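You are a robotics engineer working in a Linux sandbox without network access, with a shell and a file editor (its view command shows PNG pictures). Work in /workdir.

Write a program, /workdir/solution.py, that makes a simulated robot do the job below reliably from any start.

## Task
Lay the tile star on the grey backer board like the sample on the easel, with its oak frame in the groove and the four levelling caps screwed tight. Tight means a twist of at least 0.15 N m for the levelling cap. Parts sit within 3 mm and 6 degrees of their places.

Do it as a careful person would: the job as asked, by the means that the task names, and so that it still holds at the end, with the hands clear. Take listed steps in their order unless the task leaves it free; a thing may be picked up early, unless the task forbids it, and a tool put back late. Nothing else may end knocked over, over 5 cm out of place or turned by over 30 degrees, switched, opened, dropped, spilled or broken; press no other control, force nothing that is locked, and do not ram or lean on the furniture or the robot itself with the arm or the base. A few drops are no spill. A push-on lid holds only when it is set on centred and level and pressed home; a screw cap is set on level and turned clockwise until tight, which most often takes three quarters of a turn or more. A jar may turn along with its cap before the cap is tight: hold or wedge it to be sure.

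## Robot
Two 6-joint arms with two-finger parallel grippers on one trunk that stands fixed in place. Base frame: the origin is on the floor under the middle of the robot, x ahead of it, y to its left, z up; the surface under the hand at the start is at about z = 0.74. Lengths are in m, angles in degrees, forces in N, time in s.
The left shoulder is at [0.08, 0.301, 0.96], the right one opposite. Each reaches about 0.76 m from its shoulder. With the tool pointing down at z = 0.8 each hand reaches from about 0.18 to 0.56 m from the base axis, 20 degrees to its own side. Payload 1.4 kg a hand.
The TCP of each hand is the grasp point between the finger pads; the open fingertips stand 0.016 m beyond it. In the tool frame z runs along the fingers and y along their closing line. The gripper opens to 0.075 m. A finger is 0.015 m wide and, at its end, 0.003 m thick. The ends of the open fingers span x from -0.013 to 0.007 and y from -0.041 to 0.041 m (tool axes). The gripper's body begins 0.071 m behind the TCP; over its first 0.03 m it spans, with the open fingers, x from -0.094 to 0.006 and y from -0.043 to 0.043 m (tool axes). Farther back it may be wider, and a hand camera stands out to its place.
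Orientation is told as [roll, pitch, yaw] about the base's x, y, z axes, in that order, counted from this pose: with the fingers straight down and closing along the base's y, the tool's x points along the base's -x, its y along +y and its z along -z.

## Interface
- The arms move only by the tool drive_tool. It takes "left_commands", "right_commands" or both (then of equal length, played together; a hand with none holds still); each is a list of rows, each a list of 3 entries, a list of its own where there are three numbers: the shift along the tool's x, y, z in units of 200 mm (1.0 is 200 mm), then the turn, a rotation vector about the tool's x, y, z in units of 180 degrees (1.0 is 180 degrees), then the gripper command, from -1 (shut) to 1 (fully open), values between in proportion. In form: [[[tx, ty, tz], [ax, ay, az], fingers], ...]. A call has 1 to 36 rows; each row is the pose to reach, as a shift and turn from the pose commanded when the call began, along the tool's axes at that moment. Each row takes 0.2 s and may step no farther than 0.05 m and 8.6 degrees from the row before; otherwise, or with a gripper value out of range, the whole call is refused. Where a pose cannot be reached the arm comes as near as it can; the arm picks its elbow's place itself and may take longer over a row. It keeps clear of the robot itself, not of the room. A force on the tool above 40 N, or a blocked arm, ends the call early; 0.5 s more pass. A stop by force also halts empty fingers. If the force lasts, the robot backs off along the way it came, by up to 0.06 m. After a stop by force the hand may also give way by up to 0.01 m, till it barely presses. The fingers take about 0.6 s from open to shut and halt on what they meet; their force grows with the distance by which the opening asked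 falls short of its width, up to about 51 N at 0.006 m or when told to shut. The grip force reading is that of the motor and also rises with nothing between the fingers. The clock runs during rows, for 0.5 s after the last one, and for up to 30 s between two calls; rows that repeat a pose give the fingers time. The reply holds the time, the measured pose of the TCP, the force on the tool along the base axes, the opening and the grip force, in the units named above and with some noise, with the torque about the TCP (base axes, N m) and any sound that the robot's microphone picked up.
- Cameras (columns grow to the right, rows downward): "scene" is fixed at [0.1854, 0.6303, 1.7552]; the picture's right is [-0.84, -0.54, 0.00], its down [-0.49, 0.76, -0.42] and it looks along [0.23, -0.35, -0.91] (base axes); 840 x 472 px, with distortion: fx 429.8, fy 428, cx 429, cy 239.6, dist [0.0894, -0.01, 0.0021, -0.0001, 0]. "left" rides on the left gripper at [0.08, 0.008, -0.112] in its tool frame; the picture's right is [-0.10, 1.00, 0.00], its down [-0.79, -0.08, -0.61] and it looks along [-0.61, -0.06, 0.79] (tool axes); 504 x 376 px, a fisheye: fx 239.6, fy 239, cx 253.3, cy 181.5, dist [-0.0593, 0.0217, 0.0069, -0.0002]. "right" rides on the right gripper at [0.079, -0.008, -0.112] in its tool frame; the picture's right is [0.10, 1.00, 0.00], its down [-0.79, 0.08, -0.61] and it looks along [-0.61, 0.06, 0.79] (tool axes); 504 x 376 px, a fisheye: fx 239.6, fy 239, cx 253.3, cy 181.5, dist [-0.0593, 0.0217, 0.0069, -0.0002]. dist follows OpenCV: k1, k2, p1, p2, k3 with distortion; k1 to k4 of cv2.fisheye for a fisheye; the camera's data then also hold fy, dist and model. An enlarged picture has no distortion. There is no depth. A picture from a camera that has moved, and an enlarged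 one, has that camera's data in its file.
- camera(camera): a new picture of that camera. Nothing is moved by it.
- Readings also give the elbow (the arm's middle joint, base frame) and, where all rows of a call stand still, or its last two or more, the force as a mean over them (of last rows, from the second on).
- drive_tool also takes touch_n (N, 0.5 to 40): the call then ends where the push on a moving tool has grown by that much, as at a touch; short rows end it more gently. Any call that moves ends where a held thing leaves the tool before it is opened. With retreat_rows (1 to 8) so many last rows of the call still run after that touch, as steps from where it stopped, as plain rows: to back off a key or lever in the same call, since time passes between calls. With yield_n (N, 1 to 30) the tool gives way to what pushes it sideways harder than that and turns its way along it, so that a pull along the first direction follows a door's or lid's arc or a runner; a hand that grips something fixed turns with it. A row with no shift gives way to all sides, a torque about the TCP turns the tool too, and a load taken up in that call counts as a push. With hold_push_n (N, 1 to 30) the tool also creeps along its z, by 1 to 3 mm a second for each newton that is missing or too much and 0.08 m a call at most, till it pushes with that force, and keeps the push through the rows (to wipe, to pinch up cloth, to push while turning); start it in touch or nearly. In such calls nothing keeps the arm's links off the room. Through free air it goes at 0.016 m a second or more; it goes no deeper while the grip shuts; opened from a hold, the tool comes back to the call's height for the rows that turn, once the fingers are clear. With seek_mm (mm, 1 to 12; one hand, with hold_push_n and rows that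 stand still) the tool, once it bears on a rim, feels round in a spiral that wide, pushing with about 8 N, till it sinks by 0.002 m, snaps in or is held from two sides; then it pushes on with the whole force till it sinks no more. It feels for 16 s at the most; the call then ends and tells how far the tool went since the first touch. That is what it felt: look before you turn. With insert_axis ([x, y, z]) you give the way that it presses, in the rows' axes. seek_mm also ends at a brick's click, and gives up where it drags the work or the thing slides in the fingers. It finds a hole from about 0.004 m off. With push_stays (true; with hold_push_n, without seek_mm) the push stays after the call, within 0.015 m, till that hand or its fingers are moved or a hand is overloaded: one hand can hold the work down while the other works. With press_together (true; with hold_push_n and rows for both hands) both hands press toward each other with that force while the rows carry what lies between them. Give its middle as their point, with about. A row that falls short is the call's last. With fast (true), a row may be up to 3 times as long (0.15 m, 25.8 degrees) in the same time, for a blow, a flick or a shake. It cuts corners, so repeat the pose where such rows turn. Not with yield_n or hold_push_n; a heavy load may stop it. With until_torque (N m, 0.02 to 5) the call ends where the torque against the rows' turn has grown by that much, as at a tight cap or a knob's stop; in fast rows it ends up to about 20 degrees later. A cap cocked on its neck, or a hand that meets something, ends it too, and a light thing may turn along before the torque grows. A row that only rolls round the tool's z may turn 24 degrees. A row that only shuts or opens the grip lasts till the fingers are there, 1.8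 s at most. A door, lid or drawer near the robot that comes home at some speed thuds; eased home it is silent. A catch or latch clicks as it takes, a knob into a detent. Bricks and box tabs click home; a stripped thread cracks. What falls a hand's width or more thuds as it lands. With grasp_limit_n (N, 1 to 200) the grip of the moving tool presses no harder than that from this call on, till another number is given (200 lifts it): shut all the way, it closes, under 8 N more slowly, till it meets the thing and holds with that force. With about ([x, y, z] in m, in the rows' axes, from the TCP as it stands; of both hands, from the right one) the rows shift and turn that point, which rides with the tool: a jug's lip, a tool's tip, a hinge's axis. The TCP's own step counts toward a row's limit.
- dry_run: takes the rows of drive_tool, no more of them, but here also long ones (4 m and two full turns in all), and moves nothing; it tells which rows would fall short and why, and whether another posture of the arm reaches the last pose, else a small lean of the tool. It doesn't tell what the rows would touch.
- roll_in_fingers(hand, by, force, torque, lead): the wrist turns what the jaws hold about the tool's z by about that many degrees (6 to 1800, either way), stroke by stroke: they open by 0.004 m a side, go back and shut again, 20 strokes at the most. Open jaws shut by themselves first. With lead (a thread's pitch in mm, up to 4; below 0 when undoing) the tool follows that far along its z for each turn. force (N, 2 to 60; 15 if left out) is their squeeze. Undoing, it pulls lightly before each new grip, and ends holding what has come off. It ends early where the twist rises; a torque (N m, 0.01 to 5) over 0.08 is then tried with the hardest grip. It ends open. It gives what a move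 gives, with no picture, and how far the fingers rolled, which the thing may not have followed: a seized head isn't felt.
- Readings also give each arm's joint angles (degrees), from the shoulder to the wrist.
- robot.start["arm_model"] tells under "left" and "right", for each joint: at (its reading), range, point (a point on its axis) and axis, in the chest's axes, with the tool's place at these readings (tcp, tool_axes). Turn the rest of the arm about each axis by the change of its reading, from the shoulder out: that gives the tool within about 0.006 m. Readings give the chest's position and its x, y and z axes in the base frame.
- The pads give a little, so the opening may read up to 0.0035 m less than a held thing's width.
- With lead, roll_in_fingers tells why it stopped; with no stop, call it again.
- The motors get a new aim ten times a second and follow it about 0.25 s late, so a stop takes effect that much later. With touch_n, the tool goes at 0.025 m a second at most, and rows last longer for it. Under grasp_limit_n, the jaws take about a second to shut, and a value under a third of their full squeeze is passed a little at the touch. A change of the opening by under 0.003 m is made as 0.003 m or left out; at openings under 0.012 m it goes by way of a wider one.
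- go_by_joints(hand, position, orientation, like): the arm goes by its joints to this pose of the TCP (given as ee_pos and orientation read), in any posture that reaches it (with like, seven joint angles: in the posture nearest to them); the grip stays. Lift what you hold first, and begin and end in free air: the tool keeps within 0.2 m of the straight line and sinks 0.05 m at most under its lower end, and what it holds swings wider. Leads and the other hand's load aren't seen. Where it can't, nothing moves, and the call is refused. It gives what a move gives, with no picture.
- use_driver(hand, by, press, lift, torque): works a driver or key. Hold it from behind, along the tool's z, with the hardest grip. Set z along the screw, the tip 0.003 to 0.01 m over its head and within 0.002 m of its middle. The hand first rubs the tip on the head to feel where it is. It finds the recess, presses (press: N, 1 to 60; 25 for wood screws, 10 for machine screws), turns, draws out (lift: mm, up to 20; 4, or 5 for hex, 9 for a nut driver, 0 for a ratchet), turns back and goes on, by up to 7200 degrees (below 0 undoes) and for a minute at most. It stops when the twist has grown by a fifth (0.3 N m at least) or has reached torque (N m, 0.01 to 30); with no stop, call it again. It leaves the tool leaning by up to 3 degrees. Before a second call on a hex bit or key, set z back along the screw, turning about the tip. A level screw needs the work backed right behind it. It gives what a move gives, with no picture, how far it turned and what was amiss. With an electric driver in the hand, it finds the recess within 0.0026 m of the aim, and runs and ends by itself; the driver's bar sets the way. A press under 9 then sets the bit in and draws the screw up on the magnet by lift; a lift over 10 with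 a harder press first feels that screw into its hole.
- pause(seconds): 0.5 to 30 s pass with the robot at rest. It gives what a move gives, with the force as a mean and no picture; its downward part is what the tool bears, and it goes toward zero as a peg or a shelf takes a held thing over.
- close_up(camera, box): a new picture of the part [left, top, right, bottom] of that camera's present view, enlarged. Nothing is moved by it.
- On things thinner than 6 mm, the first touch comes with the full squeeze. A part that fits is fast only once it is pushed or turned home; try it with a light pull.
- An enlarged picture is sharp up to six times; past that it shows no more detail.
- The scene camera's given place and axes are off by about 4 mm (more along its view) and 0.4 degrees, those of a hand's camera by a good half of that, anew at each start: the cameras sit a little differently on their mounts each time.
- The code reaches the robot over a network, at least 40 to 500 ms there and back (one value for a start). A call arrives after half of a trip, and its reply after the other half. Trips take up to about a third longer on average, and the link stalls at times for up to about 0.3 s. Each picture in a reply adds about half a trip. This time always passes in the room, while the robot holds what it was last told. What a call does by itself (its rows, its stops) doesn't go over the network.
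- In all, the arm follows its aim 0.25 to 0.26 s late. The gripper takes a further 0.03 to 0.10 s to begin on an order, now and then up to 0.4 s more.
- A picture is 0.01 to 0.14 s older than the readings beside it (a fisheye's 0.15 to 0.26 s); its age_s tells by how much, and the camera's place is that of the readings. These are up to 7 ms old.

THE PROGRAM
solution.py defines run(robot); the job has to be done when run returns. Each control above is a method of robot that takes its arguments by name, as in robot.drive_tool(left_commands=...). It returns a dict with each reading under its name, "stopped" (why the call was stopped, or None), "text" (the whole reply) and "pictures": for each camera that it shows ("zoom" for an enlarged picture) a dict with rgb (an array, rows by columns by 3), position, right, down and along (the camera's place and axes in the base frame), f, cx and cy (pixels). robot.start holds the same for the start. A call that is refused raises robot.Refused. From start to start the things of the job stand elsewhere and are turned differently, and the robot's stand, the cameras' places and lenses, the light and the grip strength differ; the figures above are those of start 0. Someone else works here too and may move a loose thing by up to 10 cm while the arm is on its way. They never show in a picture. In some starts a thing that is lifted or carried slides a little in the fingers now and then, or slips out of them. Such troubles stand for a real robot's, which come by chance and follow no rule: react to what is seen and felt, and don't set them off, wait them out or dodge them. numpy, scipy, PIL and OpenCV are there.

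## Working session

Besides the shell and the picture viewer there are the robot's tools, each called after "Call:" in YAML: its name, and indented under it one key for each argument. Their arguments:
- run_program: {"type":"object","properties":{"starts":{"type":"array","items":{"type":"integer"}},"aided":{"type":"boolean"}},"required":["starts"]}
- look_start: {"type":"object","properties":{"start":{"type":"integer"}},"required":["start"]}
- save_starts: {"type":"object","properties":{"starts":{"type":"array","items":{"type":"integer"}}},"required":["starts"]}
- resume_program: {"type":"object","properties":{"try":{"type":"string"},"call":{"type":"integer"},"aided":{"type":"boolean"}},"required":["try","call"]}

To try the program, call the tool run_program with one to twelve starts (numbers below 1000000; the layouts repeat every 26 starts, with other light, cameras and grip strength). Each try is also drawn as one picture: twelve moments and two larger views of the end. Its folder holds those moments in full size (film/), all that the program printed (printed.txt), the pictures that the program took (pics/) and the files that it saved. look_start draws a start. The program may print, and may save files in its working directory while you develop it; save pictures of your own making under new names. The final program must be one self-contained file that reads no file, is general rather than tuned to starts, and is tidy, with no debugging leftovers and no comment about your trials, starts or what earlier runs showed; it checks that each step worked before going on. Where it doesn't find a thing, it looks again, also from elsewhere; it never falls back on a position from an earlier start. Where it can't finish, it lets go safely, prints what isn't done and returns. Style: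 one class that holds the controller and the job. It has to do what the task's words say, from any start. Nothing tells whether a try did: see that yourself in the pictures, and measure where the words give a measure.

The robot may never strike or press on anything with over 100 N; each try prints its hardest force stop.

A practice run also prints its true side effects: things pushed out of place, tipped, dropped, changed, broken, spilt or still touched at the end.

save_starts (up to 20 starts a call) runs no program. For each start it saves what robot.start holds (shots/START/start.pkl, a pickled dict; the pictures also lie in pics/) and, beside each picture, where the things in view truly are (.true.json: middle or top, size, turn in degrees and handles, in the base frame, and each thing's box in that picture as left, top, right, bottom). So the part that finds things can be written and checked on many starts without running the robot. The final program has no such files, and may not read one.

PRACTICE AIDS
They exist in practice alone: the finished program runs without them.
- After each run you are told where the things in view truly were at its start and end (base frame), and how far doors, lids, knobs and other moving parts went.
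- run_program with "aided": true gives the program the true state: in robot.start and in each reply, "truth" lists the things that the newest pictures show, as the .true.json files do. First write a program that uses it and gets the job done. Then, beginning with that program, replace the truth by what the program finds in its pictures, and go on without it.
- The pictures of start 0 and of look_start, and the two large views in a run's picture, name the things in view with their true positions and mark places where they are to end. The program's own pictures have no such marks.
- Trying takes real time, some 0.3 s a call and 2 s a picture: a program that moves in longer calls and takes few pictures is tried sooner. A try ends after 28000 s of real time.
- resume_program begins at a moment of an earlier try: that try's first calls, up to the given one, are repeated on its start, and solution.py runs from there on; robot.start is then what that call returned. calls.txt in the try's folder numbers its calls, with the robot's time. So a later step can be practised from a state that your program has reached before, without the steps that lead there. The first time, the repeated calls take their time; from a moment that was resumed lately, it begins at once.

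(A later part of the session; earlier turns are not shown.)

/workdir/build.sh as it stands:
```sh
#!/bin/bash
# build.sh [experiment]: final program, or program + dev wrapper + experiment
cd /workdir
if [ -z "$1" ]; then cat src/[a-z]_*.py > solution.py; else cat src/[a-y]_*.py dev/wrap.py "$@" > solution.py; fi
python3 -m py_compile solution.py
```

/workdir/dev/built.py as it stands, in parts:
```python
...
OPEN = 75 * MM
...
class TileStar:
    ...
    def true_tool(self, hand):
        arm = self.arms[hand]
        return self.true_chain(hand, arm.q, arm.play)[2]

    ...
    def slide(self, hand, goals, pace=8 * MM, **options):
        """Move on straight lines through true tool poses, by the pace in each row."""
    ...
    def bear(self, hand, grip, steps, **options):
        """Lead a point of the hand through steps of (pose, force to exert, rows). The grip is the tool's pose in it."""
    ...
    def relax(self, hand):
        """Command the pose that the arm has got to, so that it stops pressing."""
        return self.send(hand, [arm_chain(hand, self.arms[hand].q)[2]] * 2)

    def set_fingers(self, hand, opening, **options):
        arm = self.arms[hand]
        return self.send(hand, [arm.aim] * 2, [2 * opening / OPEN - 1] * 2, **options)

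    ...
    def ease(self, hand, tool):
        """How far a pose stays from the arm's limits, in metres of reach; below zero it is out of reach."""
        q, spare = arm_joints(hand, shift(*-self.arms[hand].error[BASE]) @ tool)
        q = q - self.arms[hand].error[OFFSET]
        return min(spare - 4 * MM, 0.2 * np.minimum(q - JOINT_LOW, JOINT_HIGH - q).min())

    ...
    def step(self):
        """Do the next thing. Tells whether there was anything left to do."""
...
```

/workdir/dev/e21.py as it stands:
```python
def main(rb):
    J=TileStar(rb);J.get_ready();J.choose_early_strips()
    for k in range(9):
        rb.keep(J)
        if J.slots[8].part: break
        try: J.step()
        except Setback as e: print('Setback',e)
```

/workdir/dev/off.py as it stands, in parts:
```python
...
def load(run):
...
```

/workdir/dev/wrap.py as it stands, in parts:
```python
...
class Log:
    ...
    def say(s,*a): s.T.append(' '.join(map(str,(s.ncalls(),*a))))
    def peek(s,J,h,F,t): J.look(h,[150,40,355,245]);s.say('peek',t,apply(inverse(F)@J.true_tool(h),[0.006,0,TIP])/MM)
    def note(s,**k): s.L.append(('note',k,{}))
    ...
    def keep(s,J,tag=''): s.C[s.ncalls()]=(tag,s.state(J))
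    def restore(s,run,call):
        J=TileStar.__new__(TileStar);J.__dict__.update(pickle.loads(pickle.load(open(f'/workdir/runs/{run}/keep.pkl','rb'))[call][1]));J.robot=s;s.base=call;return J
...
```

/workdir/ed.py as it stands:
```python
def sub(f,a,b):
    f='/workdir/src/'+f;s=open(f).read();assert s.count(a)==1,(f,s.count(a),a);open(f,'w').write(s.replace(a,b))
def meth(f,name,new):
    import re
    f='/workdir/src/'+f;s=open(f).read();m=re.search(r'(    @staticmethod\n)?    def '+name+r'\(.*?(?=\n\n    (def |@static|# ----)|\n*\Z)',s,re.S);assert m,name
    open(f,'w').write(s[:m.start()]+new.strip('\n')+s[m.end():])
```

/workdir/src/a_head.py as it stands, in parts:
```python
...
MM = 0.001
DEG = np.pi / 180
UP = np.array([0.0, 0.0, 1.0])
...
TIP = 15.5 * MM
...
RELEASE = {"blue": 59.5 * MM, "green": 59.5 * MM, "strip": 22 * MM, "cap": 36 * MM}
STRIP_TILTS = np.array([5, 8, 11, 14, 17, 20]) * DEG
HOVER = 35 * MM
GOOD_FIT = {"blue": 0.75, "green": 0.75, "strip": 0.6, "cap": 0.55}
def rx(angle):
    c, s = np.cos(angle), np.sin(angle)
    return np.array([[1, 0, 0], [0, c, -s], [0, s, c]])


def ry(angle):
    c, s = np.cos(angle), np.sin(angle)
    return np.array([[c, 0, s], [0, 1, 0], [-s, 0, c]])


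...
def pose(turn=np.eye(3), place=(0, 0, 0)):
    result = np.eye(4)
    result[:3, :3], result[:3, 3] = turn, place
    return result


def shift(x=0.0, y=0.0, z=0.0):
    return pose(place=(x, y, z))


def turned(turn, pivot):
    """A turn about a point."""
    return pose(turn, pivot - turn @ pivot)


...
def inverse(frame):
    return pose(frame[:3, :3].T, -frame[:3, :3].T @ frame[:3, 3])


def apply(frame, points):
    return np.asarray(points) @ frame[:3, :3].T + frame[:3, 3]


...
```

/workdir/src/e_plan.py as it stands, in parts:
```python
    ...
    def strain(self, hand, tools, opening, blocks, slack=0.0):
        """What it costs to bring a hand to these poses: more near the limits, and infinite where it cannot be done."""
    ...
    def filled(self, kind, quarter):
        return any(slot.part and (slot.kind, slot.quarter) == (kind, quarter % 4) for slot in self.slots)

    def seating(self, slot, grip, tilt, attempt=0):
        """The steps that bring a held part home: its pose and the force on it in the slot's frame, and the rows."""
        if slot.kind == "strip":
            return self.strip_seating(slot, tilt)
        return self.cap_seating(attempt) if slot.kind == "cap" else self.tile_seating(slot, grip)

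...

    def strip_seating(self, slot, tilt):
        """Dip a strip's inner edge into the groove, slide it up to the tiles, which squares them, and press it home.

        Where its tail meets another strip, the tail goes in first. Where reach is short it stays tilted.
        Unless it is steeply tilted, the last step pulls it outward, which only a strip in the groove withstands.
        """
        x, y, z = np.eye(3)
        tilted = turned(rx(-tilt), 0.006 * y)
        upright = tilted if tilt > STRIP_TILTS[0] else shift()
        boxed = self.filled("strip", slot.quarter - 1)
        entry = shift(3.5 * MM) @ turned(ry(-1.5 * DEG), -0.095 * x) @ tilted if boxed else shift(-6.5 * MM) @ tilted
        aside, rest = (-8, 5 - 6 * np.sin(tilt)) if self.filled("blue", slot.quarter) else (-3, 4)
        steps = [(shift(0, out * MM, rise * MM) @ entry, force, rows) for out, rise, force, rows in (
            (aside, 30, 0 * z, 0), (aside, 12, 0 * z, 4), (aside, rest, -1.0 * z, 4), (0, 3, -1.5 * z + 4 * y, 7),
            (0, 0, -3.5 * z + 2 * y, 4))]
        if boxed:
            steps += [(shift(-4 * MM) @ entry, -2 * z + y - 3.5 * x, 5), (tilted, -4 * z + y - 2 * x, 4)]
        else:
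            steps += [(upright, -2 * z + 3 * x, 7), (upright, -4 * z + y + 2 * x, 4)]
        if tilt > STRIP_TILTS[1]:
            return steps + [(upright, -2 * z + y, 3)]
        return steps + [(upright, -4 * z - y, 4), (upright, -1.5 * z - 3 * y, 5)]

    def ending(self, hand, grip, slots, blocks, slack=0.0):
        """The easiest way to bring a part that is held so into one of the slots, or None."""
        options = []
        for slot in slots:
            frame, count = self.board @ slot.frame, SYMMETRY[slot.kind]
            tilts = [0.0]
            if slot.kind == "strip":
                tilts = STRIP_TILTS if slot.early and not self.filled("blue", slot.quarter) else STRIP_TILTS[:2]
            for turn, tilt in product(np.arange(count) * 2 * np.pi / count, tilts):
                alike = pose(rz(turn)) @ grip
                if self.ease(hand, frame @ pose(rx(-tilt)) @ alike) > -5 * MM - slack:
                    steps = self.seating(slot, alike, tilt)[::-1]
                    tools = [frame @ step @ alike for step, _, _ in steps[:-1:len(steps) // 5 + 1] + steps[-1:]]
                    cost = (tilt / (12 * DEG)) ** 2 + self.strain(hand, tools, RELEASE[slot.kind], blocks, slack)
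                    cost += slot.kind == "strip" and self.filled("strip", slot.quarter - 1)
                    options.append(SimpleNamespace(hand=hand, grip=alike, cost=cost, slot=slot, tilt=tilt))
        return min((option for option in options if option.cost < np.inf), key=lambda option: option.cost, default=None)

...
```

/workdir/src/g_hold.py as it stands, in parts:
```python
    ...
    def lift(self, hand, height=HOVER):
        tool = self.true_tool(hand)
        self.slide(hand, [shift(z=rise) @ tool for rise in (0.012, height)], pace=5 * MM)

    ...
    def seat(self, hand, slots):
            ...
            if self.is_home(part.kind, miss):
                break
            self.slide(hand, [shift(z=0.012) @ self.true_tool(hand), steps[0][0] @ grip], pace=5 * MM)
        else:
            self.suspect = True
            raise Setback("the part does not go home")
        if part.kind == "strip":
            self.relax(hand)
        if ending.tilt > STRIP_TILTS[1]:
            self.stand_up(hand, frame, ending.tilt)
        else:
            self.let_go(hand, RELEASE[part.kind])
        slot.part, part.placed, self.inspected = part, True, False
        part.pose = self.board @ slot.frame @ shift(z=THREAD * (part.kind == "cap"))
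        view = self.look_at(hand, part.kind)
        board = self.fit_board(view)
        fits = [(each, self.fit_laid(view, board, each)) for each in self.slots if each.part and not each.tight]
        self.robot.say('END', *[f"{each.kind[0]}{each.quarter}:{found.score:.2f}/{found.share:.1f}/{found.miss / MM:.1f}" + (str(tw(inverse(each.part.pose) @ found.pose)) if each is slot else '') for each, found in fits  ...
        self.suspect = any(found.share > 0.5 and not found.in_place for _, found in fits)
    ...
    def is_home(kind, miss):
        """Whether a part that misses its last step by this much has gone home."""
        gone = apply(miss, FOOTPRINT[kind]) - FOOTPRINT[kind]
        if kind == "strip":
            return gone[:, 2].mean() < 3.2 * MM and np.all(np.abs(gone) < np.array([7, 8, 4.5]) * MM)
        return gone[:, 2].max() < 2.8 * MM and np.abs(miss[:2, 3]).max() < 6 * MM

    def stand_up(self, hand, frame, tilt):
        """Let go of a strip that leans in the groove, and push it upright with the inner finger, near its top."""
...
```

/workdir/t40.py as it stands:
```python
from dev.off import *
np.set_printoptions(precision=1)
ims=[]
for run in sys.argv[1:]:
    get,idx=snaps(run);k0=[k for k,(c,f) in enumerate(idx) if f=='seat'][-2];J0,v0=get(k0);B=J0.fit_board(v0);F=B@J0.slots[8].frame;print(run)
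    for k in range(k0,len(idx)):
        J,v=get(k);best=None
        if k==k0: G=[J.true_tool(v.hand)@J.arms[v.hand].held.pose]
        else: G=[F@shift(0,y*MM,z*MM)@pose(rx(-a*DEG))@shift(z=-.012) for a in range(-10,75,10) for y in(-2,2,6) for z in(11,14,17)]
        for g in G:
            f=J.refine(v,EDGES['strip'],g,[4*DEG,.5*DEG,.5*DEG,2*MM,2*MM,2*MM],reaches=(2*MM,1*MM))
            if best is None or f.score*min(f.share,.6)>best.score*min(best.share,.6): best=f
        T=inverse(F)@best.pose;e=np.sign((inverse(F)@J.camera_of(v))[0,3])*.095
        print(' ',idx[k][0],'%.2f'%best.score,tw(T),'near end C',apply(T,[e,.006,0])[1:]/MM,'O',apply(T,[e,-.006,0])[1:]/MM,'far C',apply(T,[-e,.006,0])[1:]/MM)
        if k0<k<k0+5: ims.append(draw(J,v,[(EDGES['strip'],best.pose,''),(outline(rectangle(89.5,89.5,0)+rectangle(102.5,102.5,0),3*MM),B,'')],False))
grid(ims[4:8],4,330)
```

View /workdir/v/a.png

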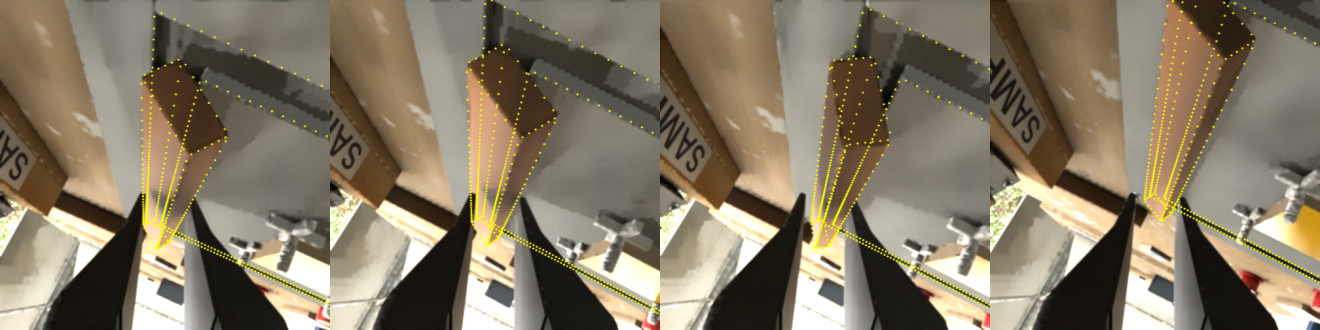

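```bash
cd /workdir
python3 - <<'E'
from ed import *
sub('a_head.py',"STRIP_TILTS = np.array([5, 8, 11, 14, 17, 20]) * DEG\n","STRIP_TILTS = (5 * DEG, 8 * DEG)\nSTEEP = 19 * DEG\n")
meth('e_plan.py','strip_seating','''
    def strip_seating(self, slot, tilt):
        """Dip a strip's inner edge into the groove, slide it up to the tiles, which squares them, and press it home.

        Where its tail meets another strip, the tail goes in first. Where reach is short it stays tilted.
        The last step pulls it outward, which only a strip in the groove withstands.
        A steeply tilted strip does not fit into the groove, and is set on the edge of the bed instead.
        """
        x, y, z = np.eye(3)
        tilted = turned(rx(-tilt), 0.006 * y)
        if tilt == STEEP:
            return [(shift(-3 * MM, 4.2 * MM, rise * MM) @ tilted, -force * z, rows)
                    for rise, force, rows in ((32, 0, 0), (11, 0, 6), (5, 1.5, 5), (5, 1, 1))]
        upright = tilted if tilt > STRIP_TILTS[0] else shift()
        boxed = self.filled("strip", slot.quarter - 1)
        entry = shift(3.5 * MM) @ turned(ry(-1.5 * DEG), -0.095 * x) @ tilted if boxed else shift(-4.5 * MM) @ tilted
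        aside, rest = (-8, 5 - 6 * np.sin(tilt)) if self.filled("blue", slot.quarter) else (-3, 4)
        steps = [(shift(0, out * MM, rise * MM) @ entry, force, rows) for out, rise, force, rows in (
            (aside, 30, 0 * z, 0), (aside, 12, 0 * z, 4), (aside, rest, -1.0 * z, 4), (0, 3, -1.5 * z + 4 * y, 7),
            (0, 0, -3.5 * z + 2 * y, 4))]
        if boxed:
            steps += [(shift(-4 * MM) @ entry, -2 * z + y - 3.5 * x, 5), (tilted, -4 * z + y - 2 * x, 4)]
        else:
            steps += [(upright, -1.5 * z + 3.5 * x, 6), (upright, -4 * z + y + x, 4)]
        return steps + [(upright, -4 * z - y, 4), (upright, -1.5 * z - 3 * y, 5)]

    @staticmethod
    def caging(grip):
        """The opening and the tool's poses, in the slot's frame, that work a strip from the bed into the groove.

        The strip leans on the outer finger, while the tip of the inner one pushes its foot off the edge.
        """
        roll = STEEP + 7 * DEG
        opening = 14.7 * MM * np.cos(roll) + 18.2 * MM * np.sin(roll)
        corner = np.array([6.1 * MM, np.sign(grip[1, 1]) * opening / 2, TIP])
        turn, along = rx(-roll) @ grip[:3, :3], apply(grip, corner)[0] - 3 * MM
        return opening, [pose(turn, [along, y * MM, 9.5 * MM] - turn @ corner) for y in (11.5, 3.5)]
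''')
sub('e_plan.py','''                tilts = STRIP_TILTS if slot.early and not self.filled("blue", slot.quarter) else STRIP_TILTS[:2]
''','''                tilts = [STEEP] if slot.early and not self.filled("blue", slot.quarter) else STRIP_TILTS
''')
sub('e_plan.py','''                if self.ease(hand, frame @ pose(rx(-tilt)) @ alike) > -5 * MM - slack:
''','''                if self.ease(hand, frame @ pose(rx(-tilt)) @ alike) > -10 * MM - slack:
''')
sub('e_plan.py','''                    cost = (tilt / (12 * DEG)) ** 2 + self.strain(''','''                    if tilt == STEEP:
                        tools.append(frame @ self.caging(alike)[1][-1])
                    cost = (tilt / (12 * DEG)) ** 2 + self.strain(''')
meth('g_hold.py','stand_up','''
    def ease_in(self, hand, frame):
        """Let go of a strip that leans on the edge of the bed, and work it into the groove between the fingers."""
        opening, (ready, pushed) = self.caging(inverse(self.arms[hand].held.pose))
        self.arms[hand].held = None
        self.set_fingers(hand, opening)
        self.robot.peek(self, hand, frame, 'open')
        self.slide(hand, [frame @ ready], pace=1.5 * MM)
        self.robot.peek(self, hand, frame, 'ready')
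        self.slide(hand, [frame @ pushed], pace=0.8 * MM)
        self.robot.peek(self, hand, frame, 'pushed')
        self.set_fingers(hand, opening - 3.5 * MM)
        self.robot.peek(self, hand, frame, 'closed')
        self.relax(hand)
        self.set_fingers(hand, 34 * MM)
        self.lift(hand)
''')
sub('g_hold.py','''        if ending.tilt > STRIP_TILTS[1]:
            self.stand_up(hand, frame, ending.tilt)
''','''        if ending.tilt == STEEP:
            self.ease_in(hand, frame)
''')
sub('g_hold.py',"gone[:, 2].mean() < 3.2 * MM and","abs(gone[:, 2].mean()) < 3.2 * MM and")
s=open('/workdir/dev/wrap.py').read()
s=s.replace("apply(inverse(F)@J.true_tool(h),[0.006,0,TIP])/MM)","max((apply(inverse(F)@J.true_tool(h),[0.006,k*J.arms[h].opening/2,TIP])/MM for k in(1,-1)),key=lambda p:p[1]),J.arms[h].opening,round(J.ease(h,J.true_tool(h))/MM))")
open('/workdir/dev/wrap.py','w').write(s)
E
cat > dev/e22.py <<'E'
def main(rb):
    s=min((6,11,17),key=lambda s:np.abs(np.array(pickle.load(open(f'/workdir/runs/028_start{s}/log.pkl','rb'))[58][2]['left_ee_pos'])-rb.start['left_ee_pos']).sum())
    J=rb.restore(f'028_start{s}',58)
    for k in range(5):
        rb.keep(J)
        if J.slots[8].part: break
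        try: J.step()
        except Setback as e: print('Setback',e)
E
sed -i 's/range(-10,75,10) for y in(-2,2,6) for z in(11,14,17)/range(-60,75,10) for y in(-4,0,4,8) for z in(12,15,18)/' t40.py
./build.sh dev/e21.py
```

```text
(no output)
```

Call:
run_program:
  starts: [6,11]

```text
start 6: the program ran to its end; ended at 143 s after 82 calls; force stops 0; side effects: none; picture: runs/029_start6/film.png
truly, at the start (base frame, m): blue and white tile middle [0.399, 0.101, 0.745], turned -67.0 degrees; green and white tile middle [0.677, -0.318, 0.745], turned 90.0 degrees; oak frame strip middle [0.589, 0.252, 0.752], turned -96.0 degrees; blue and white tile middle [0.48, 0.445, 0.745], turned -53.0 degrees; green and white tile middle [0.43, -0.2, 0.745], turned -173.0 degrees; oak frame strip middle [0.589, -0.23, 0.752], turned -85.0 degrees; blue and white tile middle [0.598, 0.464, 0.745], turned 175.0 degrees; green and white tile middle [0.565, -0.489, 0.745], turned 55.0 degrees; oak frame strip middle [0.753, 0.26, 0.752], turned 105.0 degrees; blue and white tile middle [0.393, 0.234, 0.745], turned -133.0 degrees; green and white tile middle [0.51, -0.315, 0.745], turned 13.0 degrees; oak frame strip middle [0.712, -0.116, 0.752], turned -95.0 degrees; levelling cap middle [0.515, 0.268, 0.751], turned -56.0 degrees; levelling cap middle [0.557, -0.404, 0.751], turned 49.0 degrees; levelling cap middle [0.393, 0.356, 0.751], turned 122.0 degrees; levelling cap middle [0.404, -0.299, 0.751], turned 148.0 degrees
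truly, at the end (base frame, m): blue and white tile middle [0.399, 0.101, 0.745], turned -67.0 degrees; green and white tile middle [0.677, -0.318, 0.745], turned 90.0 degrees; oak frame strip middle [0.665, 0.012, 0.762], turned 90.0 degrees; blue and white tile middle [0.48, 0.445, 0.745], turned -53.0 degrees; green and white tile middle [0.43, -0.2, 0.745], turned -173.0 degrees; oak frame strip middle [0.589, -0.23, 0.752], turned -85.0 degrees; blue and white tile middle [0.598, 0.464, 0.745], turned 175.0 degrees; green and white tile middle [0.565, -0.489, 0.745], turned 55.0 degrees; oak frame strip middle [0.753, 0.26, 0.752], turned 105.0 degrees; blue and white tile middle [0.393, 0.234, 0.745], turned -133.0 degrees; green and white tile middle [0.51, -0.315, 0.745], turned 13.0 degrees; oak frame strip middle [0.712, -0.116, 0.752], turned -95.0 degrees; levelling cap middle [0.515, 0.268, 0.751], turned -56.0 degrees; levelling cap middle [0.557, -0.404, 0.751], turned 49.0 degrees; levelling cap middle [0.393, 0.356, 0.751], turned 122.0 degrees; levelling cap middle [0.404, -0.299, 0.751], turned 148.0 degrees

start 11: the program ran to its end; ended at 162 s after 82 calls; force stops 0; side effects: none; picture: runs/029_start11/film.png
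truly, at the start (base frame, m): blue and white tile middle [0.396, 0.045, 0.745], turned 141.0 degrees; green and white tile middle [0.403, -0.113, 0.745], turned -86.0 degrees; oak frame strip middle [0.593, 0.279, 0.752], turned -80.0 degrees; blue and white tile middle [0.392, 0.278, 0.745], turned -107.0 degrees; green and white tile middle [0.424, -0.422, 0.745], turned 167.0 degrees; oak frame strip middle [0.529, -0.313, 0.752], turned -84.0 degrees; blue and white tile middle [0.637, 0.453, 0.745], turned -26.0 degrees; green and white tile middle [0.64, -0.202, 0.745], turned -107.0 degrees; oak frame strip middle [0.765, 0.184, 0.752], turned 6.0 degrees; blue and white tile middle [0.469, 0.364, 0.745], turned 94.0 degrees; green and white tile middle [0.727, -0.247, 0.745], turned 21.0 degrees; oak frame strip middle [0.636, -0.369, 0.752], turned 106.0 degrees; levelling cap middle [0.446, 0.132, 0.751], turned 97.0 degrees; levelling cap middle [0.425, -0.245, 0.751], turned 175.0 degrees; levelling cap middle [0.499, 0.233, 0.751], turned -127.0 degrees; levelling cap middle [0.38, -0.301, 0.751], turned -73.0 degrees
truly, at the end (base frame, m): blue and white tile middle [0.396, 0.045, 0.745], turned 141.0 degrees; green and white tile middle [0.403, -0.113, 0.745], turned -86.0 degrees; oak frame strip middle [0.593, 0.279, 0.752], turned -80.0 degrees; blue and white tile middle [0.392, 0.278, 0.745], turned -107.0 degrees; green and white tile middle [0.424, -0.422, 0.745], turned 167.0 degrees; oak frame strip middle [0.657, -0.039, 0.762], turned 90.0 degrees; blue and white tile middle [0.637, 0.453, 0.745], turned -26.0 degrees; green and white tile middle [0.64, -0.202, 0.745], turned -107.0 degrees; oak frame strip middle [0.765, 0.184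, 0.752], turned 6.0 degrees; blue and white tile middle [0.469, 0.364, 0.745], turned 94.0 degrees; green and white tile middle [0.727, -0.247, 0.745], turned 21.0 degrees; oak frame strip middle [0.636, -0.369, 0.752], turned 106.0 degrees; levelling cap middle [0.446, 0.132, 0.751], turned 97.0 degrees; levelling cap middle [0.425, -0.245, 0.751], turned 175.0 degrees; levelling cap middle [0.499, 0.233, 0.751], turned -127.0 degrees; levelling cap middle [0.38, -0.301, 0.751], turned -73.0 degrees
```

```bash
cd /workdir; for s in 6 11; do echo == $s; grep -v -E "seen|down" runs/029_start$s/say.txt | cut -c1-200; done; sed -i 's/grid(ims\[4:8\],4,330)/grid(ims,4,300)/' t40.py; OMP_NUM_THREADS=1 python3 t40.py 029_start6 029_start11
```

```text
== 6
64 SEAT strip 0 left 36 19 5.2
67 held 0.87 0.87 [-1.2  0.9  1.2  0.3 -0.1 -0.3]
67 board 0.86 0.61 [-0.1 -1.6 -0.9 -0.1  0.3 -0.1]
69 miss [-0.5  0.8 -0.3  0.2 -0.   0.2]
72 peek open [22.27 18.81 20.69] 0.0207 2
74 peek ready [22.03  9.82 11.32] 0.0207 22
76 peek pushed [21.97  3.45 12.9 ] 0.0207 17
78 peek closed [21.77  0.13 17.2 ] 0.0177 16
82 board 0.82 0.58 [ 0.2 -0.3 -0.4 -0.2  0.3 -0. ]
82 END s0:0.44/0.9/8.2[ 3.2 -6.1  3.7 -0.3 -0.2 -0.2]
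== 11
64 SEAT strip 0 right 42 19 4.4
67 held 0.92 0.92 [ 1.1  0.4  0.2 -0.1  0.   0.4]
67 board 0.85 0.55 [ 1.1  0.9 -0.7  0.1  0.5 -0.1]
69 miss [-0.4  2.   0.1  0.6  0.2 -0.1]
72 peek open [-29.61  21.65  21.12] 0.0218 11
74 peek ready [-28.33   5.2   13.43] 0.0119 30
76 peek pushed [-28.85   3.95   8.79] 0.0211 21
78 peek closed [-28.88   2.65   9.35] 0.0182 21
82 board 0.86 0.5 [ 0.4  1.1 -0.5  0.2  0.5  0. ]
82 END s0:0.41/0.9/11.3[-10.6  -1.3  -3.2  -0.5   0.2  -0. ]
029_start6
  67 0.87 [ -3.4   6.5  37.3 -18.6  -0.5  -0.3] near end C [11.8 36.2] O [ 0.4 40. ] far C [12.6 34.5]
  72 0.77 [-5.1  4.7  4.2 -2.   0.5  0.3] near end C [11.2  3.1] O [-0.8  3.5] far C [10.3  4.9]
  74 0.74 [-6.3  3.7  4.2  5.9  0.5 -0.3] near end C [9.3 4. ] O [-2.7  2.8] far C [10.1  5.6]
  76 0.75 [-3.1  1.9  3.4 36.9 -0.1  0.2] near end C [6.9 7.3] O [-2.7  0.1] far C [6.4 6.7]
  78 0.83 [-3.4  6.2  5.5 66.3 -0.   0.2] near end C [ 8.9 11.2] O [4.1 0.2] far C [ 8.3 10.8]
  82 0.72 [-2.3  7.2 11.2 71.3  1.2 -1.2] near end C [ 8.7 14.4] O [4.8 3. ] far C [ 9.6 19.5]
029_start11
  67 0.92 [ -3.6   5.6  35.4 -19.6   0.2   0.4] near end C [10.5 33.9] O [-0.8 37.9] far C [11.9 32.9]
  72 0.71 [-4.2  6.   5.6 -5.2  0.  -0.6] near end C [12.8  5.1] O [0.9 6.2] far C [11.  5.]
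  74 0.77 [ -4.3  -5.8   4.8 -27.4  -0.   -0. ] near end C [-0.4  2. ] O [-11.1   7.6] far C [-0.5  2.1]
  76 0.68 [ -4.2  -4.8   4.  -26.7   0.2   0.4] near end C [-0.1  1.7] O [-10.8   7.1] far C [1.1 0.8]
  78 0.79 [ -2.4  -5.8   3.4 -25.8   0.6   1.1] near end C [-2.   2.1] O [-12.8   7.3] far C [ 1.1 -0.6]
  82 0.64 [ -2.9  -6.1   5.  -65.9  -0.1  -0.1] near end C [-3.6 -0.6] O [-8.5 10.3] far C [-3.6 -0.2]
```

View /workdir/v/a.png

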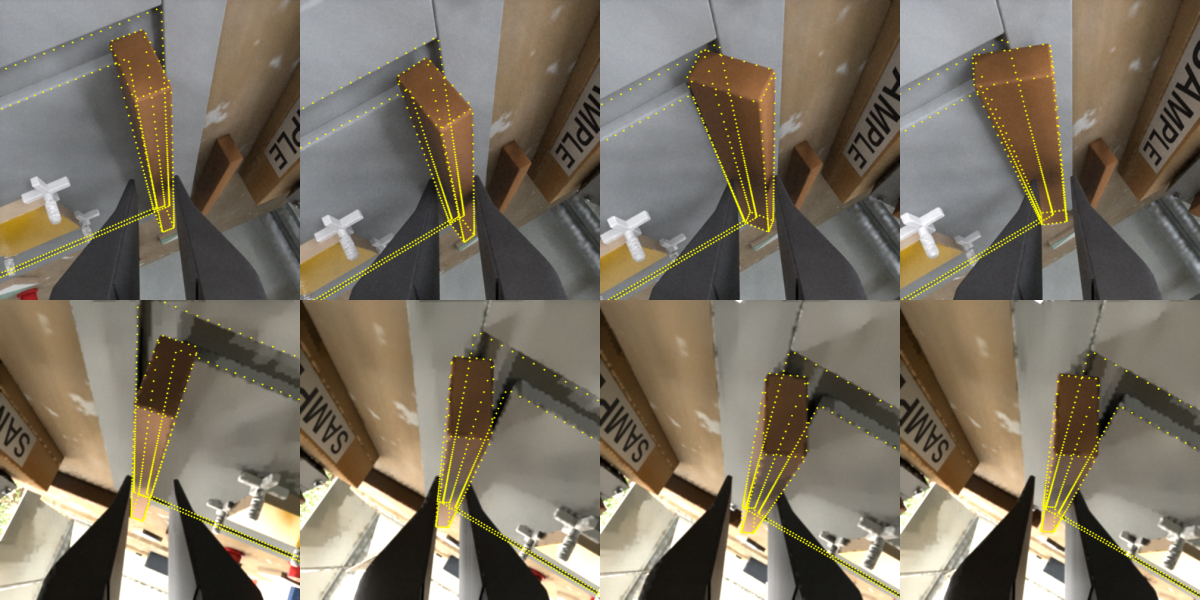

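```bash
cd /workdir && OMP_NUM_THREADS=1 python3 - <<'E'
import pickle
for s in (11,6):
  L=[l for l in pickle.load(open(f'runs/029_start{s}/log.pkl','rb')) if l[0] not in('note','start')]
  for c in range(69,82):
    n,k,r=L[c-1]
    if n=='close_up': continue
    h=[a for a in k if a.endswith('commands')][0][:-9]
    print(c,len(k[h+'_commands']),sorted({round(x[2],3) for x in k[h+'_commands']}),r['time'],r[h+'_opening'],r[h+'_grasp_force'],r['stopped'],[l for l in r['text'].split('\n') if ':' not in l or 'finger' in l])
E
python3 - <<'E'
# how well do small openings hold over all runs?
import pickle,glob,numpy as np
for f in sorted(glob.glob('/workdir/runs/02[0-9]*/log.pkl')):
    L=[l for l in pickle.load(open(f,'rb')) if l[0]=='drive_tool'];bad=[];n=0
    for i,(nm,k,r) in enumerate(L):
        for h in('left','right'):
            if h+'_commands' in k:
                g=k[h+'_commands'][-1][2];o=(g+1)/2*75
                if 0<o<74:
                    n+=1
                    if abs(o-r[h+'_opening']*1e3)>1.2: bad.append((i,round(o,1),round(r[h+'_opening']*1e3,1),r[h+'_grasp_force']))
    print(f.split('/')[-2],n,len(bad),bad[:6])
E
```

```text
69 13 [-1.0] 145.9 0.0106 58.1 None []
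70 2 [-1.0] 147.1 0.0106 57.8 None []
71 2 [-0.435] 148.4 0.0218 0.0 None []
73 10 [-0.435] 151.8 0.0119 1.4 None []
75 9 [-0.435] 154.8 0.0211 0.1 None []
77 2 [-0.528] 156.3 0.0182 0.1 None []
79 2 [-0.528] 157.9 0.0182 0.2 None []
80 2 [-0.093] 159.2 0.034 0.1 None []
81 9 [-0.093] 161.8 0.034 0.1 None []
69 13 [-1.0] 129.3 0.0109 53.0 None []
70 2 [-1.0] 130.3 0.0109 52.9 None []
71 2 [-0.435] 131.5 0.0207 0.5 None []
73 10 [-0.435] 134.2 0.0207 0.5 None []
75 10 [-0.435] 136.9 0.0207 0.1 None []
77 2 [-0.528] 138.1 0.0177 0.1 None []
79 2 [-0.528] 139.2 0.0177 0.0 None []
80 2 [-0.093] 140.4 0.0337 0.0 None []
81 9 [-0.093] 142.7 0.0337 0.1 None []
020_start12 62 0 []
021_start12 93 0 []
022_start12 185 0 []
022_start4 24 0 []
023_start4 15 0 []
024_start4 3 0 []
025_start4 6 0 []
026_start4 17 0 []
027_start4 4 0 []
028_start11 7 0 []
028_start17 7 0 []
028_start6 7 0 []
029_start11 10 1 [(40, 21.2, 11.9, 1.4)]
029_start6 10 0 []
```

```bash
cd /workdir && python3 - <<'E'
import pickle,glob,numpy as np
for f in sorted(glob.glob('/workdir/runs/02[0-9]*/log.pkl')):
    L=[l for l in pickle.load(open(f,'rb')) if l[0]=='drive_tool'];last={};op=[];cl=[];drift=[]
    for i,(nm,k,r) in enumerate(L):
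        for h in('left','right'):
            if h+'_commands' in k:
                g=k[h+'_commands'][-1][2];o=(g+1)/2*75;a=r[h+'_opening']*1e3
                if 0<o<74 and h in last:
                    (op if o>last[h][0]+.1 else cl if o<last[h][0]-.1 else drift).append(round(a-o,1) if abs(o-last[h][0])>.1 else round(a-last[h][1],1))
                last[h]=(o,a)
    if len(op)>1: print(f.split('/')[-2],'open',op[:22],'close',cl[:8],'drift',np.abs(drift).max())
E
```

```text
020_start12 open [-0.3, -0.3, -0.3, -0.6, -0.3, 0.1, 0.1, 0.1, 0.1, 0.1, 0.1, 0.1, 0.1, 0.1, 0.1, 0.1, 0.1, 0.1, 0.1, 0.1, 0.1, 0.1] close [] drift 0.0
021_start12 open [-0.3, -0.3, -0.3, -0.3, -0.3, -0.3, 0.1, 0.1, -0.6, -0.6, 0.1, -0.6, 0.1, 0.1, -0.3, -0.3, -0.3, -0.1, -0.1, 0.1, -0.3, -0.1] close [-0.1, 0.2, 0.1, 0.1] drift 0.0
022_start12 open [-0.6, -0.3, -0.6, -0.6, -0.3, -0.3, -0.6, 0.1, -0.6, -0.1, -0.1, -0.1, -0.1, 0.0, 0.0, -0.1, -0.3, -0.1, 0.0, -0.6, 0.2, -0.3] close [0.2, -0.4, -0.4] drift 0.3
022_start4 open [-0.3, -0.5, -0.5, -0.0, -0.0] close [-0.5, -0.2, -0.2, 0.8, 0.3] drift 0.0
023_start4 open [0.0, -0.5, -0.5, -0.0, -0.5] close [-0.5] drift 0.2
026_start4 open [-0.2, -0.2, -0.3, -0.5, -0.5, -0.5] close [] drift 0.0
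029_start11 open [0.6, 0.0] close [0.0, 0.5] drift 9.9
029_start6 open [-0.5, -0.3] close [-0.3, 0.0] drift 0.0
```

```bash
cd /workdir && python3 - <<'E'
from ed import *
sub('e_plan.py','''        opening = 14.7 * MM * np.cos(roll) + 18.2 * MM * np.sin(roll)
        corner = np.array([6.1 * MM, np.sign(grip[1, 1]) * opening / 2, TIP])
        turn, along = rx(-roll) @ grip[:3, :3], apply(grip, corner)[0] - 3 * MM
        return opening, [pose(turn, [along, y * MM, 9.5 * MM] - turn @ corner) for y in (11.5, 3.5)]
''','''        corner = np.array([6.1 * MM, np.sign(grip[1, 1]) * CAGE / 2, TIP])
        turn, along = rx(-roll) @ grip[:3, :3], apply(grip, corner)[0] - 3 * MM
        return pose(turn, -turn @ corner), [shift(along, y * MM, 6.3 * MM) for y in (17, 5)]
''')
sub('e_plan.py','''"""The opening and the tool's poses, in the slot's frame, that work a strip from the bed into the groove.

        The strip leans on the outer finger, while the tip of the inner one pushes its foot off the edge.
''','''"""How to work a strip from the bed into the groove: the tool's pose at a fingertip, and that tip's way.

        The strip leans on the outer finger, while the inner one slides over the bed and pushes its foot off the edge.
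''')
sub('e_plan.py','''tools.append(frame @ self.caging(alike)[1][-1])''','''tool, way = self.caging(alike)
                        tools.append(frame @ shift(z=3 * MM) @ way[-1] @ tool)''')
sub('a_head.py',"STEEP = 19 * DEG\n","STEEP = 19 * DEG\nCAGE = 22.6 * MM\n")
meth('g_hold.py','ease_in','''
    def ease_in(self, hand, frame):
        """Let go of a strip that leans on the edge of the bed, and work it into the groove between the fingers.

        Fingers that stand wider than they were told would close on the strip as soon as both touch it.
        """
        arm = self.arms[hand]
        tool, (ready, pushed) = self.caging(inverse(arm.held.pose))
        arm.held = None
        self.set_fingers(hand, CAGE)
        for narrower in (4 * MM, 5 * MM, 6 * MM):
            if arm.opening > CAGE:
                self.set_fingers(hand, CAGE - narrower)
                self.set_fingers(hand, CAGE)
        self.robot.peek(self, hand, frame, 'open')
        inward = frame[:3, 1]
        self.bear(hand, tool, [(frame @ ready, 0 * UP, 8), (frame @ ready, -2.5 * UP, 4)])
        self.robot.peek(self, hand, frame, 'ready')
        self.bear(hand, tool, [(frame @ pushed, -2.2 * UP - 1.5 * inward, 14), (frame @ pushed, -2 * UP - 2.5 * inward, 4)])
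        self.robot.peek(self, hand, frame, 'pushed')
        self.bear(hand, tool, [(frame @ pushed @ shift(y=2 * MM), -1.5 * UP, 3), (frame @ pushed @ shift(0, 4 * MM, 2 * MM), 0 * UP, 3)])
        self.robot.peek(self, hand, frame, 'back')
        self.set_fingers(hand, 32 * MM)
        self.lift(hand)
''')
E
sed -i 's/028_start/029_start/g; s/(6,11,17)/(6,11)/' dev/e22.py; ./build.sh dev/e22.py
```

```text
(no output)
```

Call:
resume_program:
  try: "029_start6"
  call: 58

```text
start 6: the program ran to its end; ended at 150 s after 29 calls; force stops 0; side effects: none; picture: runs/030_start6/film.png
truly, at the start (base frame, m): blue and white tile middle [0.399, 0.101, 0.745], turned -67.0 degrees; green and white tile middle [0.677, -0.318, 0.745], turned 90.0 degrees; oak frame strip middle [0.589, 0.252, 0.752], turned -96.0 degrees; blue and white tile middle [0.48, 0.445, 0.745], turned -53.0 degrees; green and white tile middle [0.43, -0.2, 0.745], turned -173.0 degrees; oak frame strip middle [0.589, -0.23, 0.752], turned -85.0 degrees; blue and white tile middle [0.598, 0.464, 0.745], turned 175.0 degrees; green and white tile middle [0.565, -0.489, 0.745], turned 55.0 degrees; oak frame strip middle [0.753, 0.26, 0.752], turned 105.0 degrees; blue and white tile middle [0.393, 0.234, 0.745], turned -133.0 degrees; green and white tile middle [0.51, -0.315, 0.745], turned 13.0 degrees; oak frame strip middle [0.712, -0.116, 0.752], turned -95.0 degrees; levelling cap middle [0.515, 0.268, 0.751], turned -56.0 degrees; levelling cap middle [0.557, -0.404, 0.751], turned 49.0 degrees; levelling cap middle [0.393, 0.356, 0.751], turned 122.0 degrees; levelling cap middle [0.404, -0.299, 0.751], turned 148.0 degrees
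truly, at the end (base frame, m): blue and white tile middle [0.399, 0.101, 0.745], turned -67.0 degrees; green and white tile middle [0.677, -0.318, 0.745], turned 90.0 degrees; oak frame strip middle [0.663, 0.013, 0.764], turned 90.0 degrees; blue and white tile middle [0.48, 0.445, 0.745], turned -53.0 degrees; green and white tile middle [0.43, -0.2, 0.745], turned -173.0 degrees; oak frame strip middle [0.589, -0.23, 0.752], turned -85.0 degrees; blue and white tile middle [0.598, 0.464, 0.745], turned 175.0 degrees; green and white tile middle [0.565, -0.489, 0.745], turned 55.0 degrees; oak frame strip middle [0.753, 0.26, 0.752], turned 105.0 degrees; blue and white tile middle [0.393, 0.234, 0.745], turned -133.0 degrees; green and white tile middle [0.51, -0.315, 0.745], turned 13.0 degrees; oak frame strip middle [0.712, -0.116, 0.752], turned -95.0 degrees; levelling cap middle [0.515, 0.268, 0.751], turned -56.0 degrees; levelling cap middle [0.557, -0.404, 0.751], turned 49.0 degrees; levelling cap middle [0.393, 0.356, 0.751], turned 122.0 degrees; levelling cap middle [0.404, -0.299, 0.751], turned 148.0 degrees
```

```bash
cd /workdir; grep -v -E "seen|down" runs/030_start6/say.txt | cut -c1-200; OMP_NUM_THREADS=1 python3 t40.py 030_start6
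```

```text
64 SEAT strip 0 left 36 19 5.1
67 held 0.89 0.89 [-0.9  0.8  1.6  0.1 -0.1 -0.3]
67 board 0.87 0.61 [ 0.  -1.2 -0.7 -0.2  0.3 -0.1]
69 miss [-0.   0.8 -0.5  0.2  0.1  0.2]
78 peek open [23.26 20.77 14.65] 0.0231 3
80 peek ready [22.18 16.99  7.1 ] 0.0231 28
82 peek pushed [28.69 -0.41  2.39] 0.0231 15
84 peek back [24.68  4.36  7.09] 0.0231 19
87 board 0.89 0.55 [-0.9 -1.4 -0.6 -0.2  0.2 -0.1]
87 END s0:0.73/0.8/13.3[-10.8  -6.2  -4.4  -0.2  -0.2  -0.2]
030_start6
  67 0.89 [ -2.7   6.8  37.6 -18.7  -0.6  -0.2] near end C [12.3 36.7] O [ 0.9 40.6] far C [12.7 34.7]
  78 0.70 [-4.3  9.9  5.1  0.3  1.3 -0.4] near end C [15.1  3. ] O [3.1 2.9] far C [16.6  7.4]
  80 0.72 [-5.6  9.   3.3  1.6  0.5 -0.2] near end C [14.6  2.6] O [2.6 2.2] far C [15.3  4.3]
  82 0.88 [ -2.2  -5.2   4.1 -27.3  -0.8  -1.9] near end C [-2.6  3.4] O [-13.3   8.9] far C [ 2.9 -0.7]
  84 0.88 [ -3.9  -2.8   4.1 -25.9  -0.4  -1.5] near end C [0.3 2.7] O [-10.5   7.9] far C [4.9 0.2]
  87 0.86 [-5.4  1.3  0.  14.5  0.4 -0.1] near end C [7.  0.8] O [-4.6 -2.2] far C [7.2 2.3]
```

View /workdir/v/a.png

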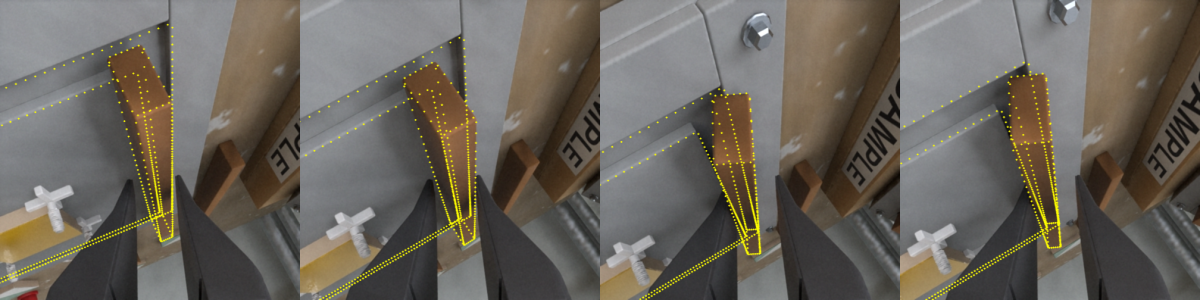

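```bash
cd /workdir && python3 - <<'E'
from ed import *
sub('e_plan.py',"for y in (17, 5)]","for y in (16, 5, 12)]")
sub('e_plan.py',"way[-1] @ tool)","way[1] @ tool)")
sub('e_plan.py',"shift(-3 * MM, 4.2 * MM, rise * MM)","shift(-2.5 * MM, 2.8 * MM, rise * MM)")
meth('g_hold.py','ease_in','''
    def ease_in(self, hand, frame):
        """Let go of a strip that leans on the edge of the bed, and work it into the groove between the fingers."""
        arm = self.arms[hand]
        tool, way = self.caging(inverse(arm.held.pose))
        ready, pushed, back = (frame @ place for place in way)
        arm.held = None
        self.set_fingers(hand, CAGE)
        arm.grip = max(arm.grip, 2 * (arm.opening + 0.2 * MM) / OPEN - 1)
        self.robot.peek(self, hand, frame, 'open')
        outward = -frame[:3, 1]
        self.bear(hand, tool, [(ready, 0 * UP, 8), (ready, -1.2 * UP, 3)])
        self.robot.peek(self, hand, frame, 'ready')
        self.bear(hand, tool, [(pushed @ shift(y=4 * MM), -0.8 * UP + 0.3 * outward, 12)])
        self.robot.peek(self, hand, frame, 'half')
        self.bear(hand, tool, [(pushed, -0.8 * UP + 0.6 * outward, 8), (pushed, -0.8 * UP + 1.4 * outward, 6)])
        self.robot.peek(self, hand, frame, 'pushed')
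        self.bear(hand, tool, [(shift(z=2 * MM) @ back, 0 * UP, 8)])
        self.robot.peek(self, hand, frame, 'back')
        self.set_fingers(hand, 32 * MM)
        self.lift(hand)
''')
E
sed -i 's/if k0<k<k0+5/if k0+1<k<k0+6/' t40.py; ./build.sh dev/e22.py
```

```text
(no output)
```

Call:
resume_program:
  try: "029_start6"
  call: 58

```text
start 6: the program ran to its end; ended at 146 s after 25 calls; force stops 0; side effects: none; picture: runs/031_start6/film.png
truly, at the start (base frame, m): blue and white tile middle [0.399, 0.101, 0.745], turned -67.0 degrees; green and white tile middle [0.677, -0.318, 0.745], turned 90.0 degrees; oak frame strip middle [0.589, 0.252, 0.752], turned -96.0 degrees; blue and white tile middle [0.48, 0.445, 0.745], turned -53.0 degrees; green and white tile middle [0.43, -0.2, 0.745], turned -173.0 degrees; oak frame strip middle [0.589, -0.23, 0.752], turned -85.0 degrees; blue and white tile middle [0.598, 0.464, 0.745], turned 175.0 degrees; green and white tile middle [0.565, -0.489, 0.745], turned 55.0 degrees; oak frame strip middle [0.753, 0.26, 0.752], turned 105.0 degrees; blue and white tile middle [0.393, 0.234, 0.745], turned -133.0 degrees; green and white tile middle [0.51, -0.315, 0.745], turned 13.0 degrees; oak frame strip middle [0.712, -0.116, 0.752], turned -95.0 degrees; levelling cap middle [0.515, 0.268, 0.751], turned -56.0 degrees; levelling cap middle [0.557, -0.404, 0.751], turned 49.0 degrees; levelling cap middle [0.393, 0.356, 0.751], turned 122.0 degrees; levelling cap middle [0.404, -0.299, 0.751], turned 148.0 degrees
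truly, at the end (base frame, m): blue and white tile middle [0.399, 0.101, 0.745], turned -67.0 degrees; green and white tile middle [0.677, -0.318, 0.745], turned 90.0 degrees; oak frame strip middle [0.665, 0.015, 0.762], turned 90.0 degrees; blue and white tile middle [0.48, 0.445, 0.745], turned -53.0 degrees; green and white tile middle [0.43, -0.2, 0.745], turned -173.0 degrees; oak frame strip middle [0.589, -0.23, 0.752], turned -85.0 degrees; blue and white tile middle [0.598, 0.464, 0.745], turned 175.0 degrees; green and white tile middle [0.565, -0.489, 0.745], turned 55.0 degrees; oak frame strip middle [0.753, 0.26, 0.752], turned 105.0 degrees; blue and white tile middle [0.393, 0.234, 0.745], turned -133.0 degrees; green and white tile middle [0.51, -0.315, 0.745], turned 13.0 degrees; oak frame strip middle [0.712, -0.116, 0.752], turned -95.0 degrees; levelling cap middle [0.515, 0.268, 0.751], turned -56.0 degrees; levelling cap middle [0.557, -0.404, 0.751], turned 49.0 degrees; levelling cap middle [0.393, 0.356, 0.751], turned 122.0 degrees; levelling cap middle [0.404, -0.299, 0.751], turned 148.0 degrees
```

Call:
resume_program:
  try: "029_start11"
  call: 58

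```text
start 11: the program ran to its end; ended at 166 s after 25 calls; force stops 0; side effects: none; picture: runs/032_start11/film.png
truly, at the start (base frame, m): blue and white tile middle [0.396, 0.045, 0.745], turned 141.0 degrees; green and white tile middle [0.403, -0.113, 0.745], turned -86.0 degrees; oak frame strip middle [0.593, 0.279, 0.752], turned -80.0 degrees; blue and white tile middle [0.392, 0.278, 0.745], turned -107.0 degrees; green and white tile middle [0.424, -0.422, 0.745], turned 167.0 degrees; oak frame strip middle [0.529, -0.313, 0.752], turned -84.0 degrees; blue and white tile middle [0.637, 0.453, 0.745], turned -26.0 degrees; green and white tile middle [0.64, -0.202, 0.745], turned -107.0 degrees; oak frame strip middle [0.765, 0.184, 0.752], turned 6.0 degrees; blue and white tile middle [0.469, 0.364, 0.745], turned 94.0 degrees; green and white tile middle [0.727, -0.247, 0.745], turned 21.0 degrees; oak frame strip middle [0.636, -0.369, 0.752], turned 106.0 degrees; levelling cap middle [0.446, 0.132, 0.751], turned 97.0 degrees; levelling cap middle [0.425, -0.245, 0.751], turned 175.0 degrees; levelling cap middle [0.499, 0.233, 0.751], turned -127.0 degrees; levelling cap middle [0.38, -0.301, 0.751], turned -73.0 degrees
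truly, at the end (base frame, m): blue and white tile middle [0.396, 0.045, 0.745], turned 141.0 degrees; green and white tile middle [0.403, -0.113, 0.745], turned -86.0 degrees; oak frame strip middle [0.593, 0.279, 0.752], turned -80.0 degrees; blue and white tile middle [0.392, 0.278, 0.745], turned -107.0 degrees; green and white tile middle [0.424, -0.422, 0.745], turned 167.0 degrees; oak frame strip middle [0.661, -0.038, 0.763], turned 90.0 degrees; blue and white tile middle [0.637, 0.453, 0.745], turned -26.0 degrees; green and white tile middle [0.64, -0.202, 0.745], turned -107.0 degrees; oak frame strip middle [0.765, 0.184, 0.752], turned 6.0 degrees; blue and white tile middle [0.469, 0.364, 0.745], turned 94.0 degrees; green and white tile middle [0.727, -0.247, 0.745], turned 21.0 degrees; oak frame strip middle [0.636, -0.369, 0.752], turned 106.0 degrees; levelling cap middle [0.446, 0.132, 0.751], turned 97.0 degrees; levelling cap middle [0.425, -0.245, 0.751], turned 175.0 degrees; levelling cap middle [0.499, 0.233, 0.751], turned -127.0 degrees; levelling cap middle [0.38, -0.301, 0.751], turned -73.0 degrees
```

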